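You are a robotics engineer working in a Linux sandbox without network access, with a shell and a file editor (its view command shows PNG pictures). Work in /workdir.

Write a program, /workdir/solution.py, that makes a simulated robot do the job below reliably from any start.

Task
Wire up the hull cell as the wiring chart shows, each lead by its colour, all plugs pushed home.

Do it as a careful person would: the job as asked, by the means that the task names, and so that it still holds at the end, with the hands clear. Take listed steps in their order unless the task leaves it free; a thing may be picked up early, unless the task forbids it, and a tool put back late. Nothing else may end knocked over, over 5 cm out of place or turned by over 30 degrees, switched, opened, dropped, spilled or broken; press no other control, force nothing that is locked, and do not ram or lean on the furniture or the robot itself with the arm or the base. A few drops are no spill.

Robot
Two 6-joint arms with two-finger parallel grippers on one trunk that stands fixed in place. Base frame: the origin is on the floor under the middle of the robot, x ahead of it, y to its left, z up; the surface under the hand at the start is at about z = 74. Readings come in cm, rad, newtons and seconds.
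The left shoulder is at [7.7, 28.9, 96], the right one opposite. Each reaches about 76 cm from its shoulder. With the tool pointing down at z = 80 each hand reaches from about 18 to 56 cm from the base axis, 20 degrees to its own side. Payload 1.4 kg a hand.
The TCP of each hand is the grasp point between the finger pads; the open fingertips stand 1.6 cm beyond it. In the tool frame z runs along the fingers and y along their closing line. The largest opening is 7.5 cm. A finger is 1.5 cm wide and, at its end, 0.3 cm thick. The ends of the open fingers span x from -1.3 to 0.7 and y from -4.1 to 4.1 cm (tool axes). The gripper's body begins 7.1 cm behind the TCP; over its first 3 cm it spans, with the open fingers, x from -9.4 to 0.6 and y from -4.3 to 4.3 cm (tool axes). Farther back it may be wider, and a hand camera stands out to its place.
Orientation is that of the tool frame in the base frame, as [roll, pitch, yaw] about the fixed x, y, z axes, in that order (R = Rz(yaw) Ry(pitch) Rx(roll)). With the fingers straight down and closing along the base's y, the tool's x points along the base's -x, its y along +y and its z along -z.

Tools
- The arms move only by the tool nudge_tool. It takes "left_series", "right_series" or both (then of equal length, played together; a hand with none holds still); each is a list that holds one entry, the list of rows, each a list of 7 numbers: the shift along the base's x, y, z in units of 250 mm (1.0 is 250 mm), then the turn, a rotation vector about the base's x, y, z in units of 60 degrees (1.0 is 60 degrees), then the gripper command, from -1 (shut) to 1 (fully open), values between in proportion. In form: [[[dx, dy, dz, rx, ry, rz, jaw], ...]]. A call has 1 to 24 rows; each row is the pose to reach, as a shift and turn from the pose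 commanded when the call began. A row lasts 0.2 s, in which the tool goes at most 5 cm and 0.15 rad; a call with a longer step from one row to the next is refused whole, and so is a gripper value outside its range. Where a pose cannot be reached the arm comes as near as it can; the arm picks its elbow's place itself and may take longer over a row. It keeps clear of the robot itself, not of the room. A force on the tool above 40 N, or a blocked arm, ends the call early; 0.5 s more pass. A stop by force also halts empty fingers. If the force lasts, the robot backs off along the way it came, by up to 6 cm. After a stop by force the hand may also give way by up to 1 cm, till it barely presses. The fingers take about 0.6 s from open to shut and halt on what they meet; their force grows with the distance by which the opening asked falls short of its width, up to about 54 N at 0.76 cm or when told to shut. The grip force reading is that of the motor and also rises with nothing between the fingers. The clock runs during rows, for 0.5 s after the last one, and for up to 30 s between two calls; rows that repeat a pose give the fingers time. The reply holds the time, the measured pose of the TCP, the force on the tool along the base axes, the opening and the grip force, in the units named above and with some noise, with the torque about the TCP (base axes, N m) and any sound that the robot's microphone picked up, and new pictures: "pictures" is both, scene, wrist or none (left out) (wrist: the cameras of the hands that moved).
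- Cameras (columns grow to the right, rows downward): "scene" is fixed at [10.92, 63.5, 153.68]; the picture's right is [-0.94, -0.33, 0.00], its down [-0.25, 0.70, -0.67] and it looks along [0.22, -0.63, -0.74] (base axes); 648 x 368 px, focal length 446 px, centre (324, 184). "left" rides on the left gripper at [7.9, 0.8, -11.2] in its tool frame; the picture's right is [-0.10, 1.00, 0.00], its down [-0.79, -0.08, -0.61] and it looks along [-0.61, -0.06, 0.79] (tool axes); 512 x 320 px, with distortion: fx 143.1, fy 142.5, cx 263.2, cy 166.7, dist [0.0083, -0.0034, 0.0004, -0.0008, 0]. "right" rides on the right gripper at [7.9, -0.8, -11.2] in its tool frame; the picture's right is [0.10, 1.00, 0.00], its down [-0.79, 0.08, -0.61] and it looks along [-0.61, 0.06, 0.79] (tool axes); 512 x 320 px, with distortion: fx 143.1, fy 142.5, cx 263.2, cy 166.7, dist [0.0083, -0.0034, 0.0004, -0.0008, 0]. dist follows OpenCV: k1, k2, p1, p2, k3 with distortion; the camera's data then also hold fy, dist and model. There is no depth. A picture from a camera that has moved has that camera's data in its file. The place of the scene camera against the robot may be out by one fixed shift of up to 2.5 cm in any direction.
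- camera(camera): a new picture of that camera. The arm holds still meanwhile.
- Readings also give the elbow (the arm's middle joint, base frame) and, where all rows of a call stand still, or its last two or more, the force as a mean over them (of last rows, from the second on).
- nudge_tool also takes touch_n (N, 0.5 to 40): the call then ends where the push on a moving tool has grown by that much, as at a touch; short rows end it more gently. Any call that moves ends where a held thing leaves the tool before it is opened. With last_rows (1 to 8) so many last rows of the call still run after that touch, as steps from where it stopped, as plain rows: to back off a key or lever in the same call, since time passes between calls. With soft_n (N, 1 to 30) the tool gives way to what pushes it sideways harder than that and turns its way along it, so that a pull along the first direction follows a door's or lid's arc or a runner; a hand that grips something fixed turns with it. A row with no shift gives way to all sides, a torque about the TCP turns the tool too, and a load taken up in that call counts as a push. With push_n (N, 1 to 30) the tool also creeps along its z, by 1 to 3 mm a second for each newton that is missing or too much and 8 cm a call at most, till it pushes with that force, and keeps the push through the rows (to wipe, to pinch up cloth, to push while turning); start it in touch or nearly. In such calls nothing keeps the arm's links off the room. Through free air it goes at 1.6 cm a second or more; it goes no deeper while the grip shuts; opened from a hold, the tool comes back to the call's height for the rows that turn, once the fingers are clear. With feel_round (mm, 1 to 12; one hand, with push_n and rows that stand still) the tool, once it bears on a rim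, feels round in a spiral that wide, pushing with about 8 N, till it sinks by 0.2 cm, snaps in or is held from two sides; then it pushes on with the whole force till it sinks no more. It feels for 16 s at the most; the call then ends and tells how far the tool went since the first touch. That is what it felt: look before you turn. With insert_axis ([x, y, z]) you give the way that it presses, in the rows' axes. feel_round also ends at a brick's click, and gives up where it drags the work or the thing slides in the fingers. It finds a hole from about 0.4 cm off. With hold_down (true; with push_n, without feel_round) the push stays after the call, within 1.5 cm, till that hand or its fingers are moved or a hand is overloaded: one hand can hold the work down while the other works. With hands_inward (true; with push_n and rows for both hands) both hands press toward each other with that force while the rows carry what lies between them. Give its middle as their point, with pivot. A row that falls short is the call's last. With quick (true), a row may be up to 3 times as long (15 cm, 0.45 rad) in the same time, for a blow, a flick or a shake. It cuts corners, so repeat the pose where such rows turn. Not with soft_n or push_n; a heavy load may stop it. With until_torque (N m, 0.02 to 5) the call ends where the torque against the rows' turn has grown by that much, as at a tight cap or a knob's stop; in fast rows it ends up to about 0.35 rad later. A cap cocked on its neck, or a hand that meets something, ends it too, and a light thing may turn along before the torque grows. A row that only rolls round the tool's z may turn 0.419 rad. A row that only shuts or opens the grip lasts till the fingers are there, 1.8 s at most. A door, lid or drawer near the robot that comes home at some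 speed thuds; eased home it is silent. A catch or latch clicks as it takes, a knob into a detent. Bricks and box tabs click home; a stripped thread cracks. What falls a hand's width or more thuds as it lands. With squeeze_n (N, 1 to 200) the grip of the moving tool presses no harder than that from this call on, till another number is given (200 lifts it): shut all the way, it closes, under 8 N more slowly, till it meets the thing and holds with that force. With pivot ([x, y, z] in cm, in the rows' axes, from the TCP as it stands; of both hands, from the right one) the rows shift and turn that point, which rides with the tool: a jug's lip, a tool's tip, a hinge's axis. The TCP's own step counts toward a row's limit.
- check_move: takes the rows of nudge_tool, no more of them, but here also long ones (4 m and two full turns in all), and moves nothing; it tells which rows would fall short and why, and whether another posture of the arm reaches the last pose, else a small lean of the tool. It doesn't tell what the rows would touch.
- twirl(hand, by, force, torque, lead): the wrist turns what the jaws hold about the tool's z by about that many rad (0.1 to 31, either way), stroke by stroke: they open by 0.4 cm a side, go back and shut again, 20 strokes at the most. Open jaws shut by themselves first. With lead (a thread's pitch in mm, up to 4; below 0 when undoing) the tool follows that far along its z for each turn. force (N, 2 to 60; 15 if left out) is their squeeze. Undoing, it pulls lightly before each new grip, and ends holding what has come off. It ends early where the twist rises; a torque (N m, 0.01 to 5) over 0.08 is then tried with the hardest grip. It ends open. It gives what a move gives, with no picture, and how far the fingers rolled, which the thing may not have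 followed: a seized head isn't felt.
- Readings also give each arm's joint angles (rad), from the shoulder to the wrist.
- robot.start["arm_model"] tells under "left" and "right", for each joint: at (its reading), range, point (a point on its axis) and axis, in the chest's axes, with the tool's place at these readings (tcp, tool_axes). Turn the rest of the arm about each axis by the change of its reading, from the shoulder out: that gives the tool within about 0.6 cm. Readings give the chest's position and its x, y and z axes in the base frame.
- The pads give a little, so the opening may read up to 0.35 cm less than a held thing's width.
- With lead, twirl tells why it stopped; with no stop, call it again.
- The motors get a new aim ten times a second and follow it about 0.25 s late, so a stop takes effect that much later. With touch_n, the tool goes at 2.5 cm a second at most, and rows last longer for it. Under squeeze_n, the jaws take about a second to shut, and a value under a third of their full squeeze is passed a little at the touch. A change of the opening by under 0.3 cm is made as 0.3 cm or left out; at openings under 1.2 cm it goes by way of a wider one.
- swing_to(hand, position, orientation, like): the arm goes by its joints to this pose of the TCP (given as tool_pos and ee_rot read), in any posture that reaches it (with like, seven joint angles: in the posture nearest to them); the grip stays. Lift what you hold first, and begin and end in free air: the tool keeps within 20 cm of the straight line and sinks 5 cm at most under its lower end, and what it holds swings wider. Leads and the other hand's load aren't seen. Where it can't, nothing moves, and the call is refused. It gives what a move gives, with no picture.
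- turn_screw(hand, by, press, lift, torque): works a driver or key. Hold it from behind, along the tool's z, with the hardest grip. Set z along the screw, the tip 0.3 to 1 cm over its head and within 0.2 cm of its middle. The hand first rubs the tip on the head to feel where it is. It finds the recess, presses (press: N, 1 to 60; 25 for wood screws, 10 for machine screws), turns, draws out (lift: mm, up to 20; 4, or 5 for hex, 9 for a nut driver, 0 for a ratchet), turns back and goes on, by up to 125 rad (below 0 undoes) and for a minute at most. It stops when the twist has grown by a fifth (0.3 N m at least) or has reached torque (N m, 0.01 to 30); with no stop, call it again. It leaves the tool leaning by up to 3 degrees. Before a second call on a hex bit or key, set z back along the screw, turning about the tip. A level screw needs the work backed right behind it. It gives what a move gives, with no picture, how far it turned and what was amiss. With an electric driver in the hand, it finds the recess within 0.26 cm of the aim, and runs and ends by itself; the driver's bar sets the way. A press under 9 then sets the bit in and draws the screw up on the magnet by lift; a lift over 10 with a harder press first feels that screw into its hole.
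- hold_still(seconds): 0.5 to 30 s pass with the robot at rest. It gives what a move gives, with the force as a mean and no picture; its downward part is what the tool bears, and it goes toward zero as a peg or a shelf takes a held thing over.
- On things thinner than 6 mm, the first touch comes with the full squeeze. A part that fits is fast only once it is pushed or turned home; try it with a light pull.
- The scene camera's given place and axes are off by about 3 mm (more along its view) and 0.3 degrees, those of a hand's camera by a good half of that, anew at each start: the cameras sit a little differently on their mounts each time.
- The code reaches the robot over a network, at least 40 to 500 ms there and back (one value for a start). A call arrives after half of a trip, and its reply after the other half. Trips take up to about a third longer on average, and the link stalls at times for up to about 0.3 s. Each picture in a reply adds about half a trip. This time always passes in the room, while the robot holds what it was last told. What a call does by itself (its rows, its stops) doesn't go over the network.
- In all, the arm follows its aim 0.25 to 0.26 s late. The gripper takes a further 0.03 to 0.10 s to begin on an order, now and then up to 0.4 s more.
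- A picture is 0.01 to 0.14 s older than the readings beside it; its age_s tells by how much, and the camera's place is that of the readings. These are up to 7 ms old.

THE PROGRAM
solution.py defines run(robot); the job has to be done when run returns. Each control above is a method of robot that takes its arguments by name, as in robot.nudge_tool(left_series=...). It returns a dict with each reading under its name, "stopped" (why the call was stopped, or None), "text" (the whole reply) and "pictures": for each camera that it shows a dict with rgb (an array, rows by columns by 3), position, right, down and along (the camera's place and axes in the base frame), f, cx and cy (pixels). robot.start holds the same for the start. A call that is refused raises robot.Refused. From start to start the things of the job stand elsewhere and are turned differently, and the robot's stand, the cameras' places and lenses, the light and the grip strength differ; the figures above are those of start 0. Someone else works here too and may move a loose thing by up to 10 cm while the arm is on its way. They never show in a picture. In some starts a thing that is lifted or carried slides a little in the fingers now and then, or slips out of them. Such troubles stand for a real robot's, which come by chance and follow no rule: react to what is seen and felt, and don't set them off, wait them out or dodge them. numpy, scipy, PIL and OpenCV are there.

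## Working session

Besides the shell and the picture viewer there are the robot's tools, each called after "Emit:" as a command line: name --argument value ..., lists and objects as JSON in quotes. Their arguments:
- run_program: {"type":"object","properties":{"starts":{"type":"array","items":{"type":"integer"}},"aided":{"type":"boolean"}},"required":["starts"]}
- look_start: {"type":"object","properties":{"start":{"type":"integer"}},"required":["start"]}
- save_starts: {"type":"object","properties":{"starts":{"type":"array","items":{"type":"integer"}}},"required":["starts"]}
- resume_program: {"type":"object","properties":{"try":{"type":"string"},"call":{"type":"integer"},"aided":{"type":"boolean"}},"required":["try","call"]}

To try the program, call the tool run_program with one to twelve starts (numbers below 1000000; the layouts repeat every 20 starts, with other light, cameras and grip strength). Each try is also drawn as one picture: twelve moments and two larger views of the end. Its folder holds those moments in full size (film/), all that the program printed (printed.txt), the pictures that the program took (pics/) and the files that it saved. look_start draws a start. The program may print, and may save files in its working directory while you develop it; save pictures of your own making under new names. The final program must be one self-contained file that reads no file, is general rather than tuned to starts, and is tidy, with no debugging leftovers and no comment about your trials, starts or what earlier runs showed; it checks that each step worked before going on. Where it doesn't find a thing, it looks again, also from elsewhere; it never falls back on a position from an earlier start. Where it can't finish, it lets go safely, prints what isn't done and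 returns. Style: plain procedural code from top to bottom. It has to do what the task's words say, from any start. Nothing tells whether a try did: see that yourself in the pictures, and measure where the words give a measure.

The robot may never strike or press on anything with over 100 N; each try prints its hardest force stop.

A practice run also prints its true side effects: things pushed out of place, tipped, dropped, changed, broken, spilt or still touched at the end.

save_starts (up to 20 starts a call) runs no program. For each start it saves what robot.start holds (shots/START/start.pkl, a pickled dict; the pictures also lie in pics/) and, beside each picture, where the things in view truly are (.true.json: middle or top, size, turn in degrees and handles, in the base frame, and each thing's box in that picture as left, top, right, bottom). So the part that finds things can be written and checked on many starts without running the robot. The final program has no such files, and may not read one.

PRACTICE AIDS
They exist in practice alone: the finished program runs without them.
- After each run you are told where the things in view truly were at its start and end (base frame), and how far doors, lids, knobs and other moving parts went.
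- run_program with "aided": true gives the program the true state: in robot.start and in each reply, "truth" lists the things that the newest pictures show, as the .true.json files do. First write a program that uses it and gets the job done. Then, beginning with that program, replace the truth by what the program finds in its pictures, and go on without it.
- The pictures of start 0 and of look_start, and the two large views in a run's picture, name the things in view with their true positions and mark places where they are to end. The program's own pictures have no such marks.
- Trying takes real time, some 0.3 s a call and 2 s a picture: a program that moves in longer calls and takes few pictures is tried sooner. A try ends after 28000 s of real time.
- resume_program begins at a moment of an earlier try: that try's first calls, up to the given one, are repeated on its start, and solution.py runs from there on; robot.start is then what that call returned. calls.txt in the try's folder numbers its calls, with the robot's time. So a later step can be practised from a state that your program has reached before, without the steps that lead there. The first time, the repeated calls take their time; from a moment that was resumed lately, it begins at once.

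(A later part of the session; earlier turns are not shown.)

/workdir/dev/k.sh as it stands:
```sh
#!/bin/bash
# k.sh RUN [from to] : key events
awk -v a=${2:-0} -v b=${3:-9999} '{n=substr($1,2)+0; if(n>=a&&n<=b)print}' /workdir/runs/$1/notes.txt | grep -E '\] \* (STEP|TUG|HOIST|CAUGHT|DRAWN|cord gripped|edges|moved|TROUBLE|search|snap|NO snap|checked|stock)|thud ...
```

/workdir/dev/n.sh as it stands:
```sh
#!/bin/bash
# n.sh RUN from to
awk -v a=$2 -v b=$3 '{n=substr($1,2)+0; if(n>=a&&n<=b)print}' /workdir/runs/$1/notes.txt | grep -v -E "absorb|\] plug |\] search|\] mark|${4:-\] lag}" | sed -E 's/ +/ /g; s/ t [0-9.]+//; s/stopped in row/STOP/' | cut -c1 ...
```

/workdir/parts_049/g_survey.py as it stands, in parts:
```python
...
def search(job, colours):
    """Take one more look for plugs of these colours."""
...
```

Emit:
run_program --starts '[112,118,119,122,212,232,252,218,219,238,239,242]' --aided true

```text
start 112: the program ran to its end; ended at 1209 s after 517 calls; force stops 0; side effects: none; picture: runs/050_start112/film.png
truly, at the start (base frame, cm): red lead middle [22.9, 1.3, 74.3]; red plug middle [23.8, 29.0, 74.7], turned 62.0 degrees; red plug middle [21.8, -26.3, 74.7], turned 96.0 degrees; yellow lead middle [30.9, -4.6, 74.3]; yellow plug middle [29.3, 15.0, 74.7], turned 128.0 degrees; yellow plug middle [32.8, -24.3, 74.7], turned 105.0 degrees; black lead middle [42.0, 1.5, 74.4]; black plug middle [47.3, 24.6, 74.7], turned -38.0 degrees; black plug middle [38.1, -21.9, 74.7], turned 75.0 degrees; blue lead middle [45.7, 8.1, 74.3]; blue plug middle [46.6, 30.8, 74.7], turned 35.0 degrees; blue plug middle [45.5, -14.7, 74.7], turned 42.0 degrees; ammeter middle [56.5, -25.6, 80.4], turned -122.0 degrees; rectifier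 middle [59.0, 16.6, 79.1], turned -86.0 degrees; hull cell middle [56.5, -4.3, 81.1], turned -88.0 degrees; green specimen middle [38.5, 41.0, 75.2], turned 58.0 degrees
truly, at the end (base frame, cm): red lead middle [37.6, -5.5, 76.1]; red plug middle [49.2, -24.8, 78.2], turned -43.0 degrees; red plug middle [50.2, 10.4, 78.2], turned 100.0 degrees; yellow lead middle [40.6, -12.9, 76.2]; yellow plug middle [49.4, -10.1, 78.2], turned 15.0 degrees; yellow plug middle [52.2, -19.7, 78.2], turned 109.0 degrees; black lead middle [44.9, 13.6, 76.5]; black plug middle [49.3, 21.4, 78.2], turned 94.0 degrees; black plug middle [49.0, 0.9, 78.2], turned -88.0 degrees; blue lead middle [37.8, 6.1, 75.8]; blue plug middle [49.8, 15.9, 78.2], turned -60.0 degrees; blue plug middle [49.2, -4.6, 78.2], turned 104.0 degrees; green specimen middle [38.5, 41.0, 75.2], turned 58.0 degrees; black specimen middle [38.5, 47.0, 75.2], turned -90.0 degrees; thread guard middle [30.0, 56.5, 75.0], turned 180.0 degrees; green specimen middle [45.5, 41.0, 75.2], turned -53.0 degrees
All leads are wired as the chart shows, and each plug has snapped home.
[517] plugged 8 steps 16 cpu 66 ["the fingers didn't shut on t"]

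start 118: the program ran to its end; ended at 1551 s after 578 calls; force stops 0; side effects: none; picture: runs/050_start118/film.png
truly, at the start (base frame, cm): red lead middle [29.6, -0.1, 74.4]; red plug middle [29.2, 27.3, 74.7], turned 55.0 degrees; red plug middle [36.0, -26.3, 74.7], turned -84.0 degrees; yellow lead middle [32.2, -10.5, 74.3]; yellow plug middle [37.6, 8.5, 74.7], turned 101.0 degrees; yellow plug middle [26.8, -29.5, 74.7], turned 92.0 degrees; black lead middle [46.9, 10.2, 74.3]; black plug middle [51.7, 33.3, 74.7], turned 28.0 degrees; black plug middle [41.5, -12.8, 74.7], turned 81.0 degrees; blue lead middle [44.6, -5.6, 74.4]; blue plug middle [46.4, 17.9, 74.7], turned -84.0 degrees; blue plug middle [39.2, -28.6, 74.7], turned 83.0 degrees; ammeter middle [56.7, -24.3, 80.4], turned -104.0 degrees; hull cell middle [60.2, -4.9, 81.1], turned -94.0 degrees; rectifier middle [63.2, 16.0, 79.1], turned -87.0 degrees
truly, at the end (base frame, cm): red lead middle [40.5, -7.4, 75.9]; red plug middle [54.2, 10.1, 78.2], turned 60.0 degrees; red plug middle [49.4, -25.6, 78.2], turned -150.0 degrees; yellow lead middle [41.8, -11.7, 76.2]; yellow plug middle [52.5, -9.8, 78.2], turned -49.0 degrees; yellow plug middle [50.8, -19.8, 78.2], turned 137.0 degrees; black lead middle [42.0, 8.7, 76.0]; black plug middle [53.5, 21.1, 78.2], turned -65.0 degrees; black plug middle [53.3, 1.1, 78.2], turned 95.0 degrees; blue lead middle [41.6, 6.5, 75.9]; blue plug middle [53.9, 15.6, 78.2], turned 79.0 degrees; blue plug middle [52.9, -4.4, 78.2], turned 95.0 degrees; thread guard middle [35.0, 56.5, 75.0], turned 180.0 degrees; green specimen middle [43.5, 41.0, 75.2], turned 58.0 degrees; black specimen middle [43.5, 47.0,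 75.2], turned -90.0 degrees; green specimen middle [50.5, 41.0, 75.2], turned -53.0 degrees
All leads are wired as the chart shows, and each plug has snapped home.
[578] plugged 8 steps 22 cpu 74 ["the fingers didn't shut on t", 'the fingers missed the cord', "the hand didn't get there", "the hand didn't get there", "this hand can't take the plu"]

start 119: the program ran to its end; ended at 838 s after 365 calls; force stops 0; side effects: none; picture: runs/050_start119/film.png
truly, at the start (base frame, cm): red lead middle [28.5, 8.5, 74.3]; red plug middle [31.9, 36.0, 74.7], turned 31.0 degrees; red plug middle [25.5, -19.0, 74.7], turned 89.0 degrees; yellow lead middle [31.4, -0.8, 74.3]; yellow plug middle [31.9, 18.9, 74.7], turned 102.0 degrees; yellow plug middle [32.5, -20.4, 74.7], turned 107.0 degrees; black lead middle [43.2, 18.9, 74.4]; black plug middle [45.6, 40.9, 74.7], turned 141.0 degrees; black plug middle [32.5, -1.6, 74.7], turned -28.0 degrees; blue lead middle [40.8, 7.6, 74.3]; blue plug middle [41.5, 31.2, 74.7], turned 92.0 degrees; blue plug middle [40.1, -15.8, 74.7], turned -147.0 degrees; ammeter middle [52.2, -10.6, 80.4], turned -81.0 degrees; hull cell middle [53.4, 6.7, 81.1], turned -88.0 degrees; rectifier middle [57.2, 26.3, 79.1], turned -88.0 degrees; green specimen middle [38.5, 51.0, 75.2], turned 58.0 degrees
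truly, at the end (base frame, cm): red lead middle [35.4, 2.0, 76.1]; red plug middle [48.1, 20.4, 78.2], turned 50.0 degrees; red plug middle [45.9, -14.5, 78.2], turned 112.0 degrees; yellow lead middle [35.5, -3.9, 76.1]; yellow plug middle [46.3, 1.0, 78.2], turned 84.0 degrees; yellow plug middle [45.0, -8.6, 78.2], turned 102.0 degrees; black lead middle [35.0, 20.5, 76.0]; black plug middle [47.7, 31.4, 78.2], turned -52.0 degrees; black plug middle [46.0, 12.0, 78.2], turned 137.0 degrees; blue lead middle [35.2, 16.5, 75.9]; blue plug middle [47.9, 25.9, 78.2], turned -59.0 degrees; blue plug middle [46.1, 6.5, 78.2], turned -97.0 degrees; green specimen middle [38.5, 51.0, 75.2], turned 58.0 degrees; black specimen middle [38.5, 57.0, 75.2], turned -90.0 degrees; green specimen middle [45.5, 51.0, 75.2], turned -53.0 degrees; thread guard middle [30.0, 66.5, 75.0], turned 180.0 degrees
All leads are wired as the chart shows, and each plug has snapped home.
[365] plugged 8 steps 10 cpu 40 []

start 122: the program ran to its end; ended at 896 s after 399 calls; force stops 0; side effects: none; picture: runs/050_start122/film.png
truly, at the start (base frame, cm): red lead middle [21.0, 4.7, 74.3]; red plug middle [23.7, 32.3, 74.7], turned 58.0 degrees; red plug middle [18.1, -22.8, 74.7], turned 92.0 degrees; yellow lead middle [24.9, -0.2, 74.3]; yellow plug middle [27.5, 19.3, 74.7], turned 115.0 degrees; yellow plug middle [22.4, -19.7, 74.7], turned 92.0 degrees; black lead middle [31.0, 7.5, 74.3]; black plug middle [28.7, 31.1, 74.7], turned 77.0 degrees; black plug middle [33.2, -16.1, 74.7], turned 89.0 degrees; blue lead middle [33.9, -8.7, 74.3]; blue plug middle [33.4, 15.0, 74.7], turned 95.0 degrees; blue plug middle [34.5, -32.4, 74.7], turned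 94.0 degrees; ammeter middle [50.1, -23.2, 80.4], turned -102.0 degrees; rectifier middle [49.7, 18.3, 79.1], turned -72.0 degrees; hull cell middle [52.8, -4.9, 81.1], turned -97.0 degrees; green specimen middle [33.5, 41.0, 75.2], turned 58.0 degrees
truly, at the end (base frame, cm): red lead middle [30.5, -7.9, 75.8]; red plug middle [42.6, 10.2, 78.2], turned -61.0 degrees; red plug middle [42.8, -24.7, 78.2], turned -102.0 degrees; yellow lead middle [34.2, -11.8, 76.2]; yellow plug middle [44.9, -9.4, 78.2], turned 63.0 degrees; yellow plug middle [44.1, -18.8, 78.2], turned 93.0 degrees; black lead middle [31.3, 7.7, 76.1]; black plug middle [39.2, 20.6, 78.2], turned 35.0 degrees; black plug middle [46.3, 1.5, 78.2], turned 139.0 degrees; blue lead middle [31.3, 4.8, 75.9]; blue plug middle [40.9, 15.4, 78.2], turned -31.0 degrees; blue plug middle [45.6, -4.0, 78.2], turned -115.0 degrees; green specimen middle [33.5, 41.0, 75.2], turned 58.0 degrees; black specimen middle [33.5, 47.0, 75.2], turned -90.0 degrees; thread guard middle [25.0, 56.5, 75.0], turned 180.0 degrees; green specimen middle [40.5, 41.0, 75.2], turned -53.0 degrees
While freeing the right hand: right hand out of reach, approached as far as the arm can
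While freeing the right hand: right hand out of reach, approached as far as the arm can
While freeing the right hand: right hand out of reach, approached as far as the arm can
While freeing the right hand: right hand out of reach, approached as far as the arm can
While freeing the right hand: right hand out of reach, approached as far as the arm can
While freeing the right hand: right hand out of reach, approached as far as the arm can
While freeing the right hand: right hand out of reach, approached as far as the arm can
All leads are wired as the chart shows, and each plug has snapped home.
[399] plugged 8 steps 12 cpu 54 ["this hand can't take the plu", 'right hand out of reach, app', 'right hand out of reach, app', 'right hand out of reach, app']

start 212: the program ran to its end; ended at 1135 s after 447 calls; force stops 0; side effects: none; picture: runs/050_start212/film.png
truly, at the start (base frame, cm): red lead middle [22.9, 1.3, 74.3]; red plug middle [23.8, 29.0, 74.7], turned 62.0 degrees; red plug middle [21.8, -26.3, 74.7], turned 96.0 degrees; yellow lead middle [30.9, -4.6, 74.3]; yellow plug middle [29.3, 15.0, 74.7], turned 128.0 degrees; yellow plug middle [32.8, -24.3, 74.7], turned 105.0 degrees; black lead middle [42.0, 1.5, 74.4]; black plug middle [47.3, 24.6, 74.7], turned -38.0 degrees; black plug middle [38.1, -21.9, 74.7], turned 75.0 degrees; blue lead middle [45.7, 8.1, 74.3]; blue plug middle [46.6, 30.8, 74.7], turned 35.0 degrees; blue plug middle [45.5, -14.7, 74.7], turned 42.0 degrees; ammeter middle [56.5, -25.6, 80.4], turned -122.0 degrees; hull cell middle [56.5, -4.3, 81.1], turned -88.0 degrees; rectifier middle [59.0, 16.6, 79.1], turned -86.0 degrees; green specimen middle [38.5, 41.0, 75.2], turned 58.0 degrees
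truly, at the end (base frame, cm): red lead middle [37.6, -4.8, 76.0]; red plug middle [49.1, -24.5, 78.2], turned 7.0 degrees; red plug middle [50.2, 10.4, 78.2], turned 116.0 degrees; yellow lead middle [40.6, -13.4, 76.2]; yellow plug middle [49.4, -10.1, 78.2], turned 32.0 degrees; yellow plug middle [52.3, -19.4, 78.2], turned -133.0 degrees; black lead middle [40.2, 8.7, 76.3]; black plug middle [49.0, 0.9, 78.2], turned 81.0 degrees; black plug middle [49.3, 21.4, 78.2], turned 122.0 degrees; blue lead middle [38.3, 4.0, 75.9]; blue plug middle [49.7, 15.9, 78.2], turned 77.0 degrees; blue plug middle [49.2, -4.6, 78.2], turned 95.0 degrees; green specimen middle [38.5, 41.0, 75.2], turned 58.0 degrees; black specimen middle [38.5, 47.0, 75.2], turned -90.0 degrees; thread guard middle [30.0, 56.5, 75.0], turned 180.0 degrees; green specimen middle [45.5, 41.0, 75.2], turned -53.0 degrees
All leads are wired as the chart shows, and each plug has snapped home.
[447] plugged 8 steps 14 cpu 53 ["the fingers didn't shut on t", "the fingers didn't shut on t"]

start 232: the program ran to its end; ended at 1030 s after 427 calls; force stops 0; side effects: none; picture: runs/050_start232/film.png
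truly, at the start (base frame, cm): red lead middle [22.9, 1.3, 74.3]; red plug middle [23.8, 29.0, 74.7], turned 62.0 degrees; red plug middle [21.8, -26.3, 74.7], turned 96.0 degrees; yellow lead middle [30.9, -4.6, 74.3]; yellow plug middle [29.3, 15.0, 74.7], turned 128.0 degrees; yellow plug middle [32.8, -24.3, 74.7], turned 105.0 degrees; black lead middle [42.0, 1.5, 74.4]; black plug middle [47.3, 24.6, 74.7], turned -38.0 degrees; black plug middle [38.1, -21.9, 74.7], turned 75.0 degrees; blue lead middle [45.7, 8.1, 74.3]; blue plug middle [46.6, 30.8, 74.7], turned 35.0 degrees; blue plug middle [45.5, -14.7, 74.7], turned 42.0 degrees; ammeter middle [56.5, -25.6, 80.4], turned -122.0 degrees; hull cell middle [56.5, -4.3, 81.1], turned -88.0 degrees; rectifier middle [59.0, 16.6, 79.1], turned -86.0 degrees; green specimen middle [38.5, 41.0, 75.2], turned 58.0 degrees
truly, at the end (base frame, cm): red lead middle [37.5, -5.0, 76.4]; red plug middle [49.1, -24.5, 78.2], turned 46.0 degrees; red plug middle [50.2, 10.4, 78.2], turned 106.0 degrees; yellow lead middle [41.2, -13.1, 76.4]; yellow plug middle [52.3, -19.4, 78.2], turned 46.0 degrees; yellow plug middle [49.4, -10.1, 78.2], turned 115.0 degrees; black lead middle [37.6, 9.5, 75.9]; black plug middle [49.4, 21.4, 78.2], turned -49.0 degrees; black plug middle [49.0, 0.9, 78.2], turned -110.0 degrees; blue lead middle [37.9, 6.8, 76.0]; blue plug middle [49.7, 15.9, 78.2], turned -67.0 degrees; blue plug middle [49.2, -4.6, 78.2], turned 125.0 degrees; green specimen middle [38.5, 41.0, 75.2], turned 58.0 degrees; black specimen middle [38.5, 47.0, 75.2], turned -90.0 degrees; thread guard middle [30.0, 56.5, 75.0], turned 180.0 degrees; green specimen middle [45.5, 41.0, 75.2], turned -53.0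 degrees
All leads are wired as the chart shows, and each plug has snapped home.
[427] plugged 8 steps 12 cpu 55 ["this hand can't take the plu"]

start 252: the program ran to its end; ended at 1037 s after 441 calls; force stops 0; side effects: none; picture: runs/050_start252/film.png
truly, at the start (base frame, cm): red lead middle [22.9, 1.3, 74.3]; red plug middle [23.8, 29.0, 74.7], turned 62.0 degrees; red plug middle [21.8, -26.3, 74.7], turned 96.0 degrees; yellow lead middle [30.9, -4.6, 74.3]; yellow plug middle [29.3, 15.0, 74.7], turned 128.0 degrees; yellow plug middle [32.8, -24.3, 74.7], turned 105.0 degrees; black lead middle [42.0, 1.5, 74.4]; black plug middle [47.3, 24.6, 74.7], turned -38.0 degrees; black plug middle [38.1, -21.9, 74.7], turned 75.0 degrees; blue lead middle [45.7, 8.1, 74.3]; blue plug middle [46.6, 30.8, 74.7], turned 35.0 degrees; blue plug middle [45.5, -14.7, 74.7], turned 42.0 degrees; ammeter middle [56.5, -25.6, 80.4], turned -122.0 degrees; rectifier middle [59.0, 16.6, 79.1], turned -86.0 degrees; hull cell middle [56.5, -4.3, 81.1], turned -88.0 degrees; green specimen middle [38.5, 41.0, 75.2], turned 58.0 degrees
truly, at the end (base frame, cm): red lead middle [37.5, -4.9, 76.4]; red plug middle [49.1, -24.5, 78.2], turned 34.0 degrees; red plug middle [50.2, 10.4, 78.2], turned 170.0 degrees; yellow lead middle [40.6, -13.4, 76.2]; yellow plug middle [49.4, -10.1, 78.2], turned 86.0 degrees; yellow plug middle [52.3, -19.4, 78.2], turned -133.0 degrees; black lead middle [37.6, 9.5, 76.0]; black plug middle [49.3, 21.4, 78.2], turned 64.0 degrees; black plug middle [49.0, 0.9, 78.2], turned 104.0 degrees; blue lead middle [37.8, 6.7, 76.0]; blue plug middle [49.7, 15.9, 78.2], turned 86.0 degrees; blue plug middle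 [49.2, -4.6, 78.2], turned 101.0 degrees; green specimen middle [38.5, 41.0, 75.2], turned 58.0 degrees; black specimen middle [38.5, 47.0, 75.2], turned -90.0 degrees; thread guard middle [30.0, 56.5, 75.0], turned 180.0 degrees; green specimen middle [45.5, 41.0, 75.2], turned -53.0 degrees
All leads are wired as the chart shows, and each plug has snapped home.
[441] plugged 8 steps 13 cpu 56 ["the fingers didn't shut on t", "this hand can't take the plu"]

start 218: the program ran to its end; ended at 932 s after 412 calls; force stops 0; side effects: none; picture: runs/050_start218/film.png
truly, at the start (base frame, cm): red lead middle [29.6, -0.1, 74.4]; red plug middle [29.2, 27.3, 74.7], turned 55.0 degrees; red plug middle [36.0, -26.3, 74.7], turned -84.0 degrees; yellow lead middle [32.2, -10.5, 74.3]; yellow plug middle [37.6, 8.5, 74.7], turned 101.0 degrees; yellow plug middle [26.8, -29.5, 74.7], turned 92.0 degrees; black lead middle [46.9, 10.2, 74.3]; black plug middle [51.7, 33.3, 74.7], turned 28.0 degrees; black plug middle [41.5, -12.8, 74.7], turned 81.0 degrees; blue lead middle [44.6, -5.6, 74.4]; blue plug middle [46.4, 17.9, 74.7], turned -84.0 degrees; blue plug middle [39.2, -28.6, 74.7], turned 83.0 degrees; ammeter middle [56.7, -24.3, 80.4], turned -104.0 degrees; hull cell middle [60.2, -4.9, 81.1], turned -94.0 degrees; rectifier middle [63.2, 16.0, 79.1], turned -87.0 degrees
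truly, at the end (base frame, cm): red lead middle [40.5, -7.5, 76.0]; red plug middle [54.1, 10.1, 78.2], turned 87.0 degrees; red plug middle [49.4, -25.6, 78.2], turned -151.0 degrees; yellow lead middle [41.8, -11.5, 76.2]; yellow plug middle [52.5, -9.8, 78.2], turned 60.0 degrees; yellow plug middle [50.8, -19.8, 78.2], turned -145.0 degrees; black lead middle [41.8, 10.2, 75.9]; black plug middle [53.6, 21.1, 78.2], turned 85.0 degrees; black plug middle [53.3, 1.1, 78.2], turned 155.0 degrees; blue lead middle [41.9, 7.9, 76.0]; blue plug middle [53.9, 15.6, 78.2], turned -65.0 degrees; blue plug middle [52.9, -4.4, 78.2], turned 122.0 degrees; thread guard middle [35.0, 56.5, 75.0], turned 180.0 degrees; green specimen middle [43.5, 41.0, 75.2], turned 58.0 degrees; black specimen middle [43.5, 47.0, 75.2], turned -90.0 degrees; green specimen middle [50.5, 41.0, 75.2], turned -53.0 degrees
All leads are wired as the chart shows, and each plug has snapped home.
[412] plugged 8 steps 12 cpu 51 ["this hand can't take the plu"]

start 219: the program ran to its end; ended at 1123 s after 442 calls; force stops 1, the hardest at 46 N; side effects: none; picture: runs/050_start219/film.png
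truly, at the start (base frame, cm): red lead middle [28.5, 8.5, 74.3]; red plug middle [31.9, 36.0, 74.7], turned 31.0 degrees; red plug middle [25.5, -19.0, 74.7], turned 89.0 degrees; yellow lead middle [31.4, -0.8, 74.3]; yellow plug middle [31.9, 18.9, 74.7], turned 102.0 degrees; yellow plug middle [32.5, -20.4, 74.7], turned 107.0 degrees; black lead middle [43.2, 18.9, 74.4]; black plug middle [45.6, 40.9, 74.7], turned 141.0 degrees; black plug middle [32.5, -1.6, 74.7], turned -28.0 degrees; blue lead middle [40.8, 7.6, 74.3]; blue plug middle [41.5, 31.2, 74.7], turned 92.0 degrees; blue plug middle [40.1, -15.8, 74.7], turned -147.0 degrees; ammeter middle [52.2, -10.6, 80.4], turned -81.0 degrees; hull cell middle [53.4, 6.7, 81.1], turned -88.0 degrees; rectifier middle [57.2, 26.3, 79.1], turned -88.0 degrees; green specimen middle [38.5, 51.0, 75.2], turned 58.0 degrees
truly, at the end (base frame, cm): red lead middle [35.5, 2.0, 76.3]; red plug middle [48.1, 20.4, 78.2], turned -23.0 degrees; red plug middle [45.9, -14.5, 78.2], turned -97.0 degrees; yellow lead middle [35.3, -3.5, 76.1]; yellow plug middle [46.3, 1.0, 78.2], turned 22.0 degrees; yellow plug middle [45.0, -8.6, 78.2], turned 113.0 degrees; black lead middle [35.1, 20.3, 75.9]; black plug middle [47.6, 31.4, 78.2], turned -42.0 degrees; black plug middle [46.0, 12.0, 78.2], turned -133.0 degrees; blue lead middle [35.2, 16.7, 76.0]; blue plug middle [47.9, 25.9, 78.2], turned -58.0 degrees; blue plug middle [46.1, 6.5, 78.2], turned 165.0 degrees; green specimen middle [38.5, 51.0, 75.2], turned 58.0 degrees; black specimen middle [38.5, 57.0, 75.2], turned -90.0 degrees; green specimen middle [45.5, 51.0, 75.2], turned -53.0 degrees; thread guard middle [30.0, 66.5, 75.0], turned 180.0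 degrees
All leads are wired as the chart shows, and each plug has snapped home.
[442] plugged 8 steps 13 cpu 53 ["the fingers didn't shut on t", 'stopped in row 1 (right hand']

start 238: the program ran to its end; ended at 1012 s after 460 calls; force stops 0; side effects: none; picture: runs/050_start238/film.png
truly, at the start (base frame, cm): red lead middle [29.6, -0.1, 74.4]; red plug middle [29.2, 27.3, 74.7], turned 55.0 degrees; red plug middle [36.0, -26.3, 74.7], turned -84.0 degrees; yellow lead middle [32.2, -10.5, 74.3]; yellow plug middle [37.6, 8.5, 74.7], turned 101.0 degrees; yellow plug middle [26.8, -29.5, 74.7], turned 92.0 degrees; black lead middle [46.9, 10.2, 74.3]; black plug middle [51.7, 33.3, 74.7], turned 28.0 degrees; black plug middle [41.5, -12.8, 74.7], turned 81.0 degrees; blue lead middle [44.6, -5.6, 74.4]; blue plug middle [46.4, 17.9, 74.7], turned -84.0 degrees; blue plug middle [39.2, -28.6, 74.7], turned 83.0 degrees; ammeter middle [56.7, -24.3, 80.4], turned -104.0 degrees; rectifier middle [63.2, 16.0, 79.1], turned -87.0 degrees; hull cell middle [60.2, -4.9, 81.1], turned -94.0 degrees; green specimen middle [43.5, 41.0, 75.2], turned 58.0 degrees
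truly, at the end (base frame, cm): red lead middle [40.0, -6.8, 75.9]; red plug middle [54.1, 10.1, 78.2], turned 90.0 degrees; red plug middle [49.4, -25.6, 78.2], turned 165.0 degrees; yellow lead middle [41.4, -12.5, 76.2]; yellow plug middle [52.5, -9.7, 78.2], turned 72.0 degrees; yellow plug middle [50.8, -19.8, 78.2], turned 113.0 degrees; black lead middle [42.6, 9.8, 75.9]; black plug middle [53.6, 21.1, 78.2], turned -5.0 degrees; black plug middle [53.4, 1.3, 78.2], turned 6.0 degrees; blue lead middle [41.5, 6.1, 75.9]; blue plug middle [53.9, 15.6, 78.2], turned 52.0 degrees; blue plug middle [53.0, -4.2, 78.2], turned 96.0 degrees; thread guard middle [35.0, 56.5, 75.0], turned 180.0 degrees; green specimen middle [43.5, 41.0, 75.2], turned 58.0 degrees; black specimen middle [43.5, 47.0, 75.2], turned -90.0 degrees; green specimen middle [50.5, 41.0, 75.2], turned -53.0 degrees
All leads are wired as the chart shows, and each plug has snapped home.
[460] plugged 8 steps 13 cpu 57 ['the plug sits askew in the f']

start 239: the program ran to its end; ended at 890 s after 394 calls; force stops 0; side effects: none; picture: runs/050_start239/film.png
truly, at the start (base frame, cm): red lead middle [28.5, 8.5, 74.3]; red plug middle [31.9, 36.0, 74.7], turned 31.0 degrees; red plug middle [25.5, -19.0, 74.7], turned 89.0 degrees; yellow lead middle [31.4, -0.7, 74.3]; yellow plug middle [31.9, 18.9, 74.7], turned 102.0 degrees; yellow plug middle [32.6, -20.4, 74.7], turned 107.0 degrees; black lead middle [43.2, 18.9, 74.4]; black plug middle [45.6, 40.9, 74.7], turned 141.0 degrees; black plug middle [32.5, -1.6, 74.7], turned -27.0 degrees; blue lead middle [40.8, 7.7, 74.3]; blue plug middle [41.5, 31.2, 74.7], turned 92.0 degrees; blue plug middle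 [40.1, -15.8, 74.7], turned -147.0 degrees; ammeter middle [52.2, -10.6, 80.4], turned -81.0 degrees; hull cell middle [53.4, 6.7, 81.1], turned -88.0 degrees; rectifier middle [57.2, 26.3, 79.1], turned -88.0 degrees; green specimen middle [38.5, 51.0, 75.2], turned 58.0 degrees
truly, at the end (base frame, cm): red lead middle [35.4, 2.0, 76.3]; red plug middle [48.1, 20.4, 78.2], turned 82.0 degrees; red plug middle [45.9, -14.5, 78.2], turned -88.0 degrees; yellow lead middle [35.3, -3.6, 76.1]; yellow plug middle [46.3, 1.0, 78.2], turned 63.0 degrees; yellow plug middle [45.1, -8.5, 78.2], turned 114.0 degrees; black lead middle [35.1, 20.3, 75.9]; black plug middle [47.6, 31.4, 78.2], turned -68.0 degrees; black plug middle [46.0, 12.0, 78.2], turned -176.0 degrees; blue lead middle [35.2, 16.7, 76.0]; blue plug middle [47.9, 25.9, 78.2], turned -79.0 degrees; blue plug middle [46.1, 6.5, 78.2], turned 101.0 degrees; green specimen middle [38.5, 51.0, 75.2], turned 58.0 degrees; black specimen middle [38.5, 57.0, 75.2], turned -90.0 degrees; green specimen middle [45.5, 51.0, 75.2], turned -53.0 degrees; thread guard middle [30.0, 66.5, 75.0], turned -180.0 degrees
All leads are wired as the chart shows, and each plug has snapped home.
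[394] plugged 8 steps 13 cpu 48 ["the fingers didn't shut on t"]

start 242: the program ran to its end; ended at 890 s after 377 calls; force stops 0; side effects: none; picture: runs/050_start242/film.png
truly, at the start (base frame, cm): red lead middle [21.0, 4.7, 74.3]; red plug middle [23.7, 32.3, 74.7], turned 58.0 degrees; red plug middle [18.1, -22.8, 74.7], turned 92.0 degrees; yellow lead middle [24.9, -0.2, 74.3]; yellow plug middle [27.5, 19.3, 74.7], turned 115.0 degrees; yellow plug middle [22.4, -19.7, 74.7], turned 92.0 degrees; black lead middle [31.0, 7.5, 74.3]; black plug middle [28.7, 31.1, 74.7], turned 77.0 degrees; black plug middle [33.2, -16.1, 74.7], turned 89.0 degrees; blue lead middle [33.9, -8.7, 74.3]; blue plug middle [33.4, 15.0, 74.7], turned 95.0 degrees; blue plug middle [34.5, -32.4, 74.7], turned 94.0 degrees; rectifier middle [49.7, 18.3, 79.1], turned -72.0 degrees; ammeter middle [50.1, -23.2, 80.4], turned -102.0 degrees; hull cell middle [52.8, -4.9, 81.1], turned -97.0 degrees; green specimen middle [33.5, 41.0, 75.2], turned 58.0 degrees
truly, at the end (base frame, cm): red lead middle [30.5, -8.0, 75.8]; red plug middle [42.6, 10.2, 78.2], turned -48.0 degrees; red plug middle [42.8, -24.7, 78.2], turned 167.0 degrees; yellow lead middle [34.2, -11.8, 76.2]; yellow plug middle [44.9, -9.4, 78.2], turned 76.0 degrees; yellow plug middle [44.1, -18.8, 78.2], turned 81.0 degrees; black lead middle [31.4, 7.7, 76.1]; black plug middle [39.2, 20.7, 78.2], turned 56.0 degrees; black plug middle [46.3, 1.5, 78.2], turned 165.0 degrees; blue lead middle [31.3, 4.7, 75.9]; blue plug middle [40.9, 15.4, 78.2], turned -52.0 degrees; blue plug middle [45.6, -4.0, 78.2], turned -111.0 degrees; green specimen middle [33.5, 41.0,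 75.2], turned 58.0 degrees; black specimen middle [33.5, 47.0, 75.2], turned -90.0 degrees; thread guard middle [25.0, 56.5, 75.0], turned 180.0 degrees; green specimen middle [40.5, 41.0, 75.2], turned -53.0 degrees
All leads are wired as the chart shows, and each plug has snapped home.
[377] plugged 8 steps 10 cpu 49 ["this hand can't take the plu"]
```

```bash
cd /workdir && cp sol_049.py solution.py; dev/n.sh 050_start112 52 100 | cut -c1-170; dev/k.sh 050_start122 | grep -B6 -A3 "out of reach" | head -50
```

```text
[52] l 3 [42.58, -15.24, 83.47] F [-5.9, 7.2, -1.1] gap 3.49 0.10 
[54] * STEP blue [ 45.15 -14.79] -102 left HEATER skew/tilt/lean [12, 46, 15] clutter 0.01 cost 1.86 share 0.89 r 19
[55] l 7 [44.34, -12.64, 80.33] F [5.9, -4.9, -2.8] gap 3.49 0.10 
[56] l 2 [44.88, -12.71, 78.69] F [-3.9, 3.9, 2.0] gap 3.49 0.10 
[57] lying [(43, 4), (43, 5), (40, 5), (45, 4), (44, 5), (44, 4)]
[57] close (np.float64(0.7671232876712328), array([-0.1 , -0.03, 0.19]), array([ 45.15, -14.7 , 74.77]))
[57] * lies 3.73 -1.69 74.77 46.00 15.00
[58] l 15 [44.81, -12.65, 78.22] F [-0.5, 0.3, 0.1] gap 3.49 0.00 
[58] settle left [-0.11 -0.21 0.18] [ 0.33 -1.32 -1.1 0.85 -2.28 -0.68]
[59] l 19 [45.35, -12.76, 76.34] F [-4.3, 3.7, 1.1] gap 3.49 0.00 
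[60] l 3 [45.44, -12.81, 76.38] F [-3.1, 2.9, 2.4] gap 1.53 7.90 
[60] * gently 1.53 7.90
[60] * gripped [ 0.23 0.11 -0.29] 1.53 7.90
[60] * TROUBLE the fingers didn't shut on the plug alone
[61] l 3 [45.42, -12.84, 76.42] F [0.4, -0.3, -0.5] gap 3.23 0.10 
[62] l 5 [45.15, -12.57, 83.56] F [1.0, -0.1, -2.8] gap 3.23 0.00 
[62] * search ['blue'] True
[63] l 24 [35.15, -8.04, 84.85] F [1.0, -0.8, -0.5] gap 7.50 0.00 
[64] l 3 [34.45, -7.68, 84.86] F [4.7, -7.0, -1.1] gap 7.50 0.10 
[66] * STEP blue [ 45.1 -14.73] -104 right shift skew/tilt/lean [20, 0, 0] back clutter 0.12 cost 4.75 share 0.88 r 27
[67] l 24 [28.14, 34.59, 97.85] F [0.2, -0.8, -1.8] gap 7.50 0.00 
[68] l 6 [26.97, 43.75, 100.53] F [-2.7, -2.6, -3.1] gap 7.50 0.10 
[69] r 21 [45.08, -12.74, 83.65] F [-4.8, -3.2, -0.3] gap 3.79 0.10 
[70] * STEP blue [ 44.84 -14.53] -103 right shift skew/tilt/lean [20, 0, 0] back clutter 0.02 cost 3.23 share 0.90 r 21
[71] r 3 [45.41, -14.55, 80.58] F [-3.7, -0.3, 1.5] gap 3.79 0.10 
[72] r 3 [45.41, -14.39, 78.01] F [0.9, -0.7, 1.4] gap 3.79 0.10 
[73] lying [(59, 4), (52, -14), (49, -8), (62, 5), (56, 6), (69, 6), (61, 15), (54, 15), (59, 21)]
[73] close (np.float64(0.8111111111111111), array([-0.01, -0.11, -0.26]), array([ 44.74, -14.49, 74.43]))
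[73] * lies 3.69 0.22 74.43 0.00 0.00
[74] r 16 [45.28, -14.38, 77.26] F [-0.1, 0.1, -0.7] gap 3.79 0.10 
[74] settle right [-0.02 0.15 0.17] [ 0.21 -2.76 0.46 0.92 0.03 0.21]
[75] r 20 [45.47, -14.32, 75.84] F [-3.0, -1.1, 0.7] gap 3.79 0.30 
[76] r 3 [45.38, -14.31, 75.79] F [2.1, 0.3, 1.8] gap 1.36 11.90 
[76] * gently 1.36 11.90
[77] r 3 [45.37, -14.32, 75.79] F [1.7, 0.3, 2.3] gap 1.30 59.90 
[77] * gripped [-0.18 0.08 -0.4 ] 1.30 59.90
[78] r 4 [43.06, -14.33, 81.01] F [6.0, 1.8, -1.6] gap 1.30 60.30 
[79] r 5 [42.55, -17.41, 80.45] F [6.8, 3.8, -1.7] gap 1.30 59.60 
[80] r 3 [42.51, -17.4, 77.37] F [0.0, 0.0, 1.8] gap 1.30 59.60 
[81] r 20 [42.56, -17.35, 75.95] F [-2.1, -1.0, 1.2] gap 1.30 59.50 
[82] r 3 [42.57, -17.37, 75.95] F [-2.0, -0.8, 0.8] gap 3.19 0.10 
[83] r 6 [42.18, -17.51, 84.34] F [1.4, -1.2, -2.3] gap 3.19 0.00 
[84] * STEP blue [ 42.05 -17.86] -104 left HEATER skew/tilt/lean [0, 46, 0] clutter 0.00 cost 0.92 share 0.81 r 22
[85] r 19 [26.83, -44.24, 100.57] F [-3.6, 3.5, -3.0] gap 3.19 0.00 
[86] l 24 [37.44, 0.03, 88.6] F [-5.7, 3.5, -1.6] gap 3.03 0.00 
[87] l 18 [41.94, -18.31, 84.02] F [-4.4, 4.3, 0.4] gap 3.03 0.00 
[89] * STEP blue [ 42.14 -18.48] -104 left HEATER skew/tilt/lean [0, 46, 0] clutter 0.01 cost 0.06 share 0.82 r 17
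[90] l 4 [43.48, -16.43, 80.89] F [-0.4, 0.2, 2.8] gap 3.03 0.00 
[91] l 3 [43.26, -16.65, 78.29] F [0.0, 0.7, 1.5] gap 3.03 0.10 
[93] lying [(33, 1), (36, 2), (44, 2), (43, 2), (49, 3), (34, 3), (33, 9)]
[93] close (np.float64(0.8636363636363636), array([-0.35, 0.03, 0.17]), array([ 42.25, -18.15, 74.89]))
[93] * lies 3.07 5.36 74.89 46.00 0.00
[94] l 16 [43.19, -16.26, 77.8] F [3.0, -2.1, -0.8] gap 3.03 0.10 
[94] settle left [0.21 0.05 0.31] [-0.19 0.3 -7.78 6.64 -0.81 -1.37]
[95] l 15 [43.35, -16.29, 78.08] F [3.6, -3.4, -0.6] gap 3.03 0.10 
[95] settle left [0.05 0.08 0.03] [ 0.81 -3.25 -1.12 2.19 0.18 0.68]
[96] l 19 [43.36, -16.46, 76.33] F [2.0, -1.4, 0.3] gap 3.03 0.00 
[97] l 3 [43.26, -16.36, 76.28] F [-1.5, 1.8, 0.1] gap 1.33 11.50 
[97] * gently 1.33 11.50
[98] l 3 [43.27, -16.34, 76.28] F [1.1, -0.9, 1.1] gap 1.27 59.80 
[98] * gripped [-0.03 0.16 -0.23] 1.27 59.80
[99] l 10 [37.46, -16.38, 82.95] F [7.1, -5.0, -1.4] gap 1.27 60.00 
[99] pitch 3.07
[100] l 23 [40.39, -4.83, 82.0] F [-4.1, 7.6, 0.3] gap 1.27 59.80 
[283] HOIST [ 30. -29. 74.] [ 31.13 -31.78 131. ]
[303] snap True
[306] search ['red'] True
[309] STEP red [ 28.73 -31.33] -148 right shift [0, 0, 0] back cost 3.50 share 0.97 r 23
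[311] STEP red [ 29.02 -31.06] -149 right shift [0, 0, 0] back cost 2.50 share 0.94 r 21
[326] STEP red [ 23.12 -37.5 ] -123 right IN [25, 46, 0] cost 1.00 share 0.94 r 21
[328] TROUBLE right hand out of reach, approached as far as the arm can
[330] STEP red [ 23.12 -37.5 ] -123 right IN [12, 46, -15] clutter 0.07 cost 3.40 share 0.94 r 21
[331] TROUBLE right hand out of reach, approached as far as the arm can
[335] STEP red [ 23.12 -37.5 ] -123 right IN [25, 46, 0] cost 5.00 share 0.94 r 21
[336] TROUBLE right hand out of reach, approached as far as the arm can
[339] STEP red [ 23.12 -37.5 ] -123 right shift [0, 0, 0] back clutter 0.14 cost 5.22 share 0.94 r 21
[341] STEP red [ 23.29 -37.8 ] -119 right shift [0, 0, 0] back cost 3.52 share 0.95 r 21
[355] STEP red [ 24.04 -32.43] -79 right IN [0, 46, 0] clutter 0.01 cost 0.07 share 0.95 r 22
```

```bash
cd /workdir && cat > dev/s1.py <<'EOF'
import glob,re,sys
rows=[]
for d in sorted(glob.glob('/workdir/runs/0[345]*_start*')):
    if int(d.split('/')[-1][:3])<38: continue
    try: L=open(d+'/notes.txt').read().split('\n')
    except: continue
    step=None;cur=None
    for l in L:
        m=re.match(r'\[(\d+)\] (.*)',l)
        if not m: continue
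        n=int(m[1]);t=m[2]
        if t.startswith('* STEP'):
            step=t;cur=None
        elif t.startswith('* lies'): lies=t.split()[2:]
        elif t.startswith('* gently'): gently=float(t.split()[2])
        elif t.startswith('* gripped') and step and 'shift' not in step:
            gap=float(t.split(']')[1].split()[0]);g=re.search(r'lean \[(.*?)\]',step)[1]
            cur=dict(run=d.split('/')[-1],n=n,gap=gap,g=g,col=step.split()[2],res=None,held=[],lies=locals().get('lies'),gently=locals().get('gently'),first=None);rows.append(cur)
        elif cur and t.startswith('* HELD'):
            cur['held'].append(t[7:40]);cur['last']=n
        elif cur and cur['res'] is None and (t.startswith('* snap') or t.startswith('* NO snap') or t.startswith('* TROUBLE')):
            cur['res']=t[2:30];cur['calls']=n-cur.get('last',n)
import numpy as np,collections
print(len(rows))
ok=[r for r in rows if r['res'] and 'shut on' not in r['res']]
for lo,hi in ((1.0,1.24),(1.24,1.28),(1.28,1.32),(1.32,1.36),(1.36,1.40),(1.40,1.5)):
    R=[r for r in ok if lo<=r['gap']<hi]
    print(lo,hi,len(R),collections.Counter(r['res'] for r in R).most_common(5),'calls',np.percentile([r['calls'] for r in R if r['res'].startswith('snap T')] or [0],[50,90,100]))
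for r in ok:
    if r['gap']>=1.37 or not r['res'].startswith('snap T'): print(r['run'],r['n'],r['col'],r['gently'],r['gap'],r['g'],r['lies'],r['res'],r['calls'],r['held'][-1:] )
print(collections.Counter((r['g'].split(',')[2], r['res'][:14]) for r in rows if r['res']))
EOF
python dev/s1.py | cut -c1-200
```

```text
414
1.0 1.24 0 [] calls [0. 0. 0.]
1.24 1.28 66 [('snap True', 63), ('NO snap False', 2), ('NO snap True', 1)] calls [ 6.  9. 44.]
1.28 1.32 314 [('snap True', 304), ('NO snap False', 3), ('TROUBLE there is no clear wa', 3), ('TROUBLE the plug has slipped', 1), ('TROUBLE stopped in row 3 (ri', 1)] calls [ 0.  8. 32.]
1.32 1.36 20 [('snap True', 18), ("TROUBLE the hand didn't get ", 1), ('NO snap False', 1)] calls [ 7.  13.4 31. ]
1.36 1.4 0 [] calls [0. 0. 0.]
1.4 1.5 0 [] calls [0. 0. 0.]
042_start23 169 black 1.89 1.83 0, 46, 0 None TROUBLE the fingers didn't s 0 []
042_start23 373 yellow 1.68 1.3 0, 46, 0 None TROUBLE the plug has slipped 0 []
042_start23 457 yellow 1.36 1.27 0, 46, 0 None NO snap True 0 []
042_start25 304 yellow 1.37 1.32 12, 46, 0 None TROUBLE the hand didn't get  0 []
042_start25 333 yellow 1.37 1.32 0, 46, 0 None NO snap False 0 []
042_start37 190 yellow 1.36 1.3 0, 46, 0 None TROUBLE stopped in row 3 (ri 0 []
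043_start28 212 black 1.36 1.3 -25, 46, 0 None NO snap False 0 []
043_start28 469 red 1.33 1.27 0, 46, 15 None NO snap False 0 []
043_start28 570 red 1.54 1.54 -25, 46, -15 None TROUBLE the fingers didn't s 0 []
043_start42 297 yellow 1.54 1.54 25, 46, 15 None TROUBLE the fingers didn't s 0 []
043_start43 142 black 1.78 1.78 0, 46, 0 None TROUBLE the fingers didn't s 0 []
046_start103 160 black 1.85 1.79 0, 46, 0 ['15.40', '44.68', '75.20', 'SUITED', '46.00', '22.34'] TROUBLE the fingers didn't s 0 []
046_start203 160 black 1.32 1.27 0, 46, 0 ['11.75', '-33.35', '75.29', 'SUITED', '46.00', '-16.68'] NO snap False 0 []
046_start243 176 black 1.34 1.29 25, 46, 0 ['7.95', '-37.82', '75.25', 'SUITED', '46.00', '-18.91'] TROUBLE there is no clear wa 0 []
046_start243 243 black 1.37 1.29 25, 46, 0 ['-0.91', '-3.45', '74.86', '46.00', '0.00'] TROUBLE there is no clear wa 0 []
046_start243 261 black 1.37 1.29 25, 46, 0 ['2.87', '2.47', '75.18', '46.00', '0.00'] TROUBLE there is no clear wa 0 []
046_start263 160 black 1.89 1.83 0, 46, 0 ['15.32', '38.63', '75.22', '46.00', '0.00'] TROUBLE the fingers didn't s 0 []
046_start263 180 black 0.63 0.63 -25, 46, 0 ['11.72', '-40.97', '75.27', 'SUITED', '46.00', '-20.48'] TROUBLE the fingers didn't s 0 []
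046_start263 193 black 1.86 1.8 0, 46, -15 ['9.17', '40.82', '75.29', '46.00', '-15.00'] TROUBLE the fingers didn't s 0 []
046_start263 206 black 1.35 1.29 25, 46, 0 ['8.73', '26.10', '75.13', 'SUITED', '46.00', '13.05'] NO snap False 0 []
048_start202 375 red 1.52 1.52 0, 46, -15 ['-0.90', '-1.14', '74.94', '46.00', '-15.00'] TROUBLE the fingers didn't s 0 []
048_start216 188 black 1.37 1.31 -12, 46, 0 ['0.00', '-0.31', '74.92', '46.00', '0.00'] TROUBLE the plug sits askew  0 ['black true [-9] est 12 [-0.09 -0.']
048_start217 131 black 1.38 1.31 0, 46, 0 ['0.68', '1.71', '74.84', '46.00', '0.00'] NO snap False 26 ['black true [-1] est 1 [ 0.03  0. ']
050_start112 60 blue 1.53 1.53 12, 46, 15 ['3.73', '-1.69', '74.77', '46.00', '15.00'] TROUBLE the fingers didn't s 0 []
050_start118 124 black 1.5 0.54 25, 46, 0 ['-1.38', '-0.57', '74.85', '46.00', '0.00'] TROUBLE the fingers didn't s 0 []
050_start212 144 black 1.53 1.53 0, 46, -15 ['-0.91', '1.51', '74.74', '46.00', '-15.00'] TROUBLE the fingers didn't s 0 []
050_start212 158 black 1.53 1.53 -25, 46, -15 ['0.12', '0.53', '74.74', '46.00', '-15.00'] TROUBLE the fingers didn't s 0 []
050_start238 369 black 1.35 1.29 -25, 46, 0 ['-1.44', '-3.76', '75.00', '46.00', '0.00'] NO snap True 16 ['black true [-17] est -13 [ 0.01 -']
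050_start252 137 black 1.54 1.54 0, 46, -15 ['-0.42', '0.57', '74.70', '46.00', '-15.00'] TROUBLE the fingers didn't s 0 []
Counter({(' 0', 'snap True'): 342, (' -15', 'snap True'): 22, (' 15', 'snap True'): 21, (' 0', 'TROUBLE the fi'): 6, (' -15', 'TROUBLE the fi'): 6, (' 0', 'NO snap False'): 5, (' 0', 'TROUBLE there ')
```

```bash
cd /workdir && sed -n 57,64p runs/049_start112/calls.txt; cat > solution.py <<'EOF'
def run(robot):
    s = robot.start
    print({k: s[k] for k in s if k.startswith("left_") and ("gap" in k or "grip" in k or "rot" in k)})
EOF
```

```text
57 123.8 s camera
58 128.1 s nudge_tool
59 131.7 s nudge_tool
60 136.1 s nudge_tool
61 138.7 s nudge_tool
62 139.9 s nudge_tool
63 141.6 s nudge_tool
64 145.8 s nudge_tool
```

Emit:
resume_program --try "049_start112" --call 63 --aided true

```text
start 112: the program ran to its end; ended at 142 s after 0 calls; force stops 0; side effects: hc blue lead b is still touched; picture: runs/051_start112/film.png
truly, at the start (base frame, cm): red lead middle [22.9, 1.3, 74.3]; red plug middle [23.8, 29.0, 74.7], turned 62.0 degrees; red plug middle [21.8, -26.3, 74.7], turned 96.0 degrees; yellow lead middle [30.9, -4.6, 74.3]; yellow plug middle [29.3, 15.0, 74.7], turned 128.0 degrees; yellow plug middle [32.8, -24.3, 74.7], turned 105.0 degrees; black lead middle [42.0, 1.5, 74.4]; black plug middle [47.3, 24.6, 74.7], turned -38.0 degrees; black plug middle [38.1, -21.9, 74.7], turned 75.0 degrees; blue lead middle [45.7, 8.1, 74.3]; blue plug middle [46.6, 30.8, 74.7], turned 35.0 degrees; blue plug middle [45.5, -14.7, 74.7], turned 42.0 degrees; ammeter middle [56.5, -25.6, 80.4], turned -122.0 degrees; rectifier middle [59.0, 16.6, 79.1], turned -86.0 degrees; hull cell middle [56.5, -4.3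, 81.1], turned -88.0 degrees; green specimen middle [38.5, 41.0, 75.2], turned 58.0 degrees
truly, at the end (base frame, cm): red lead middle [22.9, 1.3, 74.3]; red plug middle [23.8, 29.0, 74.7], turned 62.0 degrees; red plug middle [21.8, -26.3, 74.7], turned 96.0 degrees; yellow lead middle [30.9, -4.6, 74.3]; yellow plug middle [29.3, 15.0, 74.7], turned 128.0 degrees; yellow plug middle [32.8, -24.3, 74.7], turned 105.0 degrees; black lead middle [42.0, 1.5, 74.4]; black plug middle [47.3, 24.6, 74.7], turned -31.0 degrees; black plug middle [38.1, -21.9, 74.7], turned 97.0 degrees; blue lead middle [45.2, 8.1, 75.9]; blue plug middle [46.5, 31.2, 74.7], turned 23.0 degrees; blue plug middle [45.8, -14.8, 80.4], turned 178.0 degrees; hull cell middle [56.5, -4.3, 81.1], turned -88.0 degrees; ammeter middle [56.5, -25.6, 80.4], turned -122.0 degrees; rectifier middle [59.0, 16.6, 79.1], turned -86.0 degrees; wiring chart middle [78.7, -4.8, 91.8], turned -90.0 degrees
{'left_ee_rot': [2.805, 0.682, 1.37], 'left_finger_gap': 1.27, 'left_grip_force': 55.7}
```

```bash
cd /workdir && cat > solution.py <<'EOF'
import numpy as np
def run(robot):
    s = robot.start
    r = robot.camera(camera="left")
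    print({k: s[k] for k in s if k in ("left_tool_pos", "left_ee_rot", "left_ft_force", "left_finger_gap", "heard")})
    for t in r["truth"]:
        if t["name"] in ("blue plug", "hull cell") and abs(t["centre"][1]) < 12: print({k: v for k, v in t.items() if k != "box"})
EOF
```

```text
(no output)
```

Emit:
resume_program --try "049_start112" --call 73 --aided true

```text
start 112: the program ran to its end; ended at 163 s after 1 calls; force stops 0; side effects: hc blue lead b is still touched; picture: runs/052_start112/film.png
truly, at the start (base frame, cm): red lead middle [22.9, 1.3, 74.3]; red plug middle [23.8, 29.0, 74.7], turned 62.0 degrees; red plug middle [21.8, -26.3, 74.7], turned 96.0 degrees; yellow lead middle [30.9, -4.6, 74.3]; yellow plug middle [29.3, 15.0, 74.7], turned 128.0 degrees; yellow plug middle [32.8, -24.3, 74.7], turned 105.0 degrees; black lead middle [42.0, 1.5, 74.4]; black plug middle [47.3, 24.6, 74.7], turned -38.0 degrees; black plug middle [38.1, -21.9, 74.7], turned 75.0 degrees; blue lead middle [45.7, 8.1, 74.3]; blue plug middle [46.6, 30.8, 74.7], turned 35.0 degrees; blue plug middle [45.5, -14.7, 74.7], turned 42.0 degrees; ammeter middle [56.5, -25.6, 80.4], turned -122.0 degrees; rectifier middle [59.0, 16.6, 79.1], turned -86.0 degrees; hull cell middle [56.5, -4.3, 81.1], turned -88.0 degrees; green specimen middle [38.5, 41.0, 75.2], turned 58.0 degrees
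truly, at the end (base frame, cm): red lead middle [22.9, 1.3, 74.3]; red plug middle [23.8, 29.0, 74.7], turned 62.0 degrees; red plug middle [21.8, -26.3, 74.7], turned 96.0 degrees; yellow lead middle [30.9, -4.6, 74.3]; yellow plug middle [29.3, 15.0, 74.7], turned 128.0 degrees; yellow plug middle [32.8, -24.3, 74.7], turned 105.0 degrees; black lead middle [41.3, 1.7, 74.4]; black plug middle [47.2, 24.6, 74.7], turned -106.0 degrees; black plug middle [38.2, -21.8, 74.7], turned 89.0 degrees; blue lead middle [42.9, 11.0, 74.9]; blue plug middle [46.7, 33.9, 74.7], turned 7.0 degrees; blue plug middle [47.3, -4.8, 78.0], turned 154.0 degrees; hull cell middle [56.5, -4.3, 81.1], turned -88.0 degrees; ammeter middle [56.5, -25.6, 80.4], turned -122.0 degrees; rectifier middle [59.0, 16.6, 79.1], turned -86.0 degrees; wiring chart middle [78.7, -4.8, 91.8], turned -90.0 degrees
{'left_tool_pos': [44.52, -4.99, 79.66], 'left_ee_rot': [-3.14, 0.787, -3.082], 'left_ft_force': [0.6, 0.4, -0.8], 'left_finger_gap': 1.27}
{'name': 'blue plug', 'centre': [47.3, -4.8, 78.0], 'size': [1.4, 1.4, 5.8], 'yaw': 154.0, 'tilt': 96, 'foot_top_z': [77.0, 79.1]}
{'name': 'hull cell', 'centre': [56.5, -4.3, 81.1], 'size': [17.0, 12.0, 14.2], 'yaw': -88.0, 'tilt': 0, 'foot_top_z': [74.0, 88.2]}
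```

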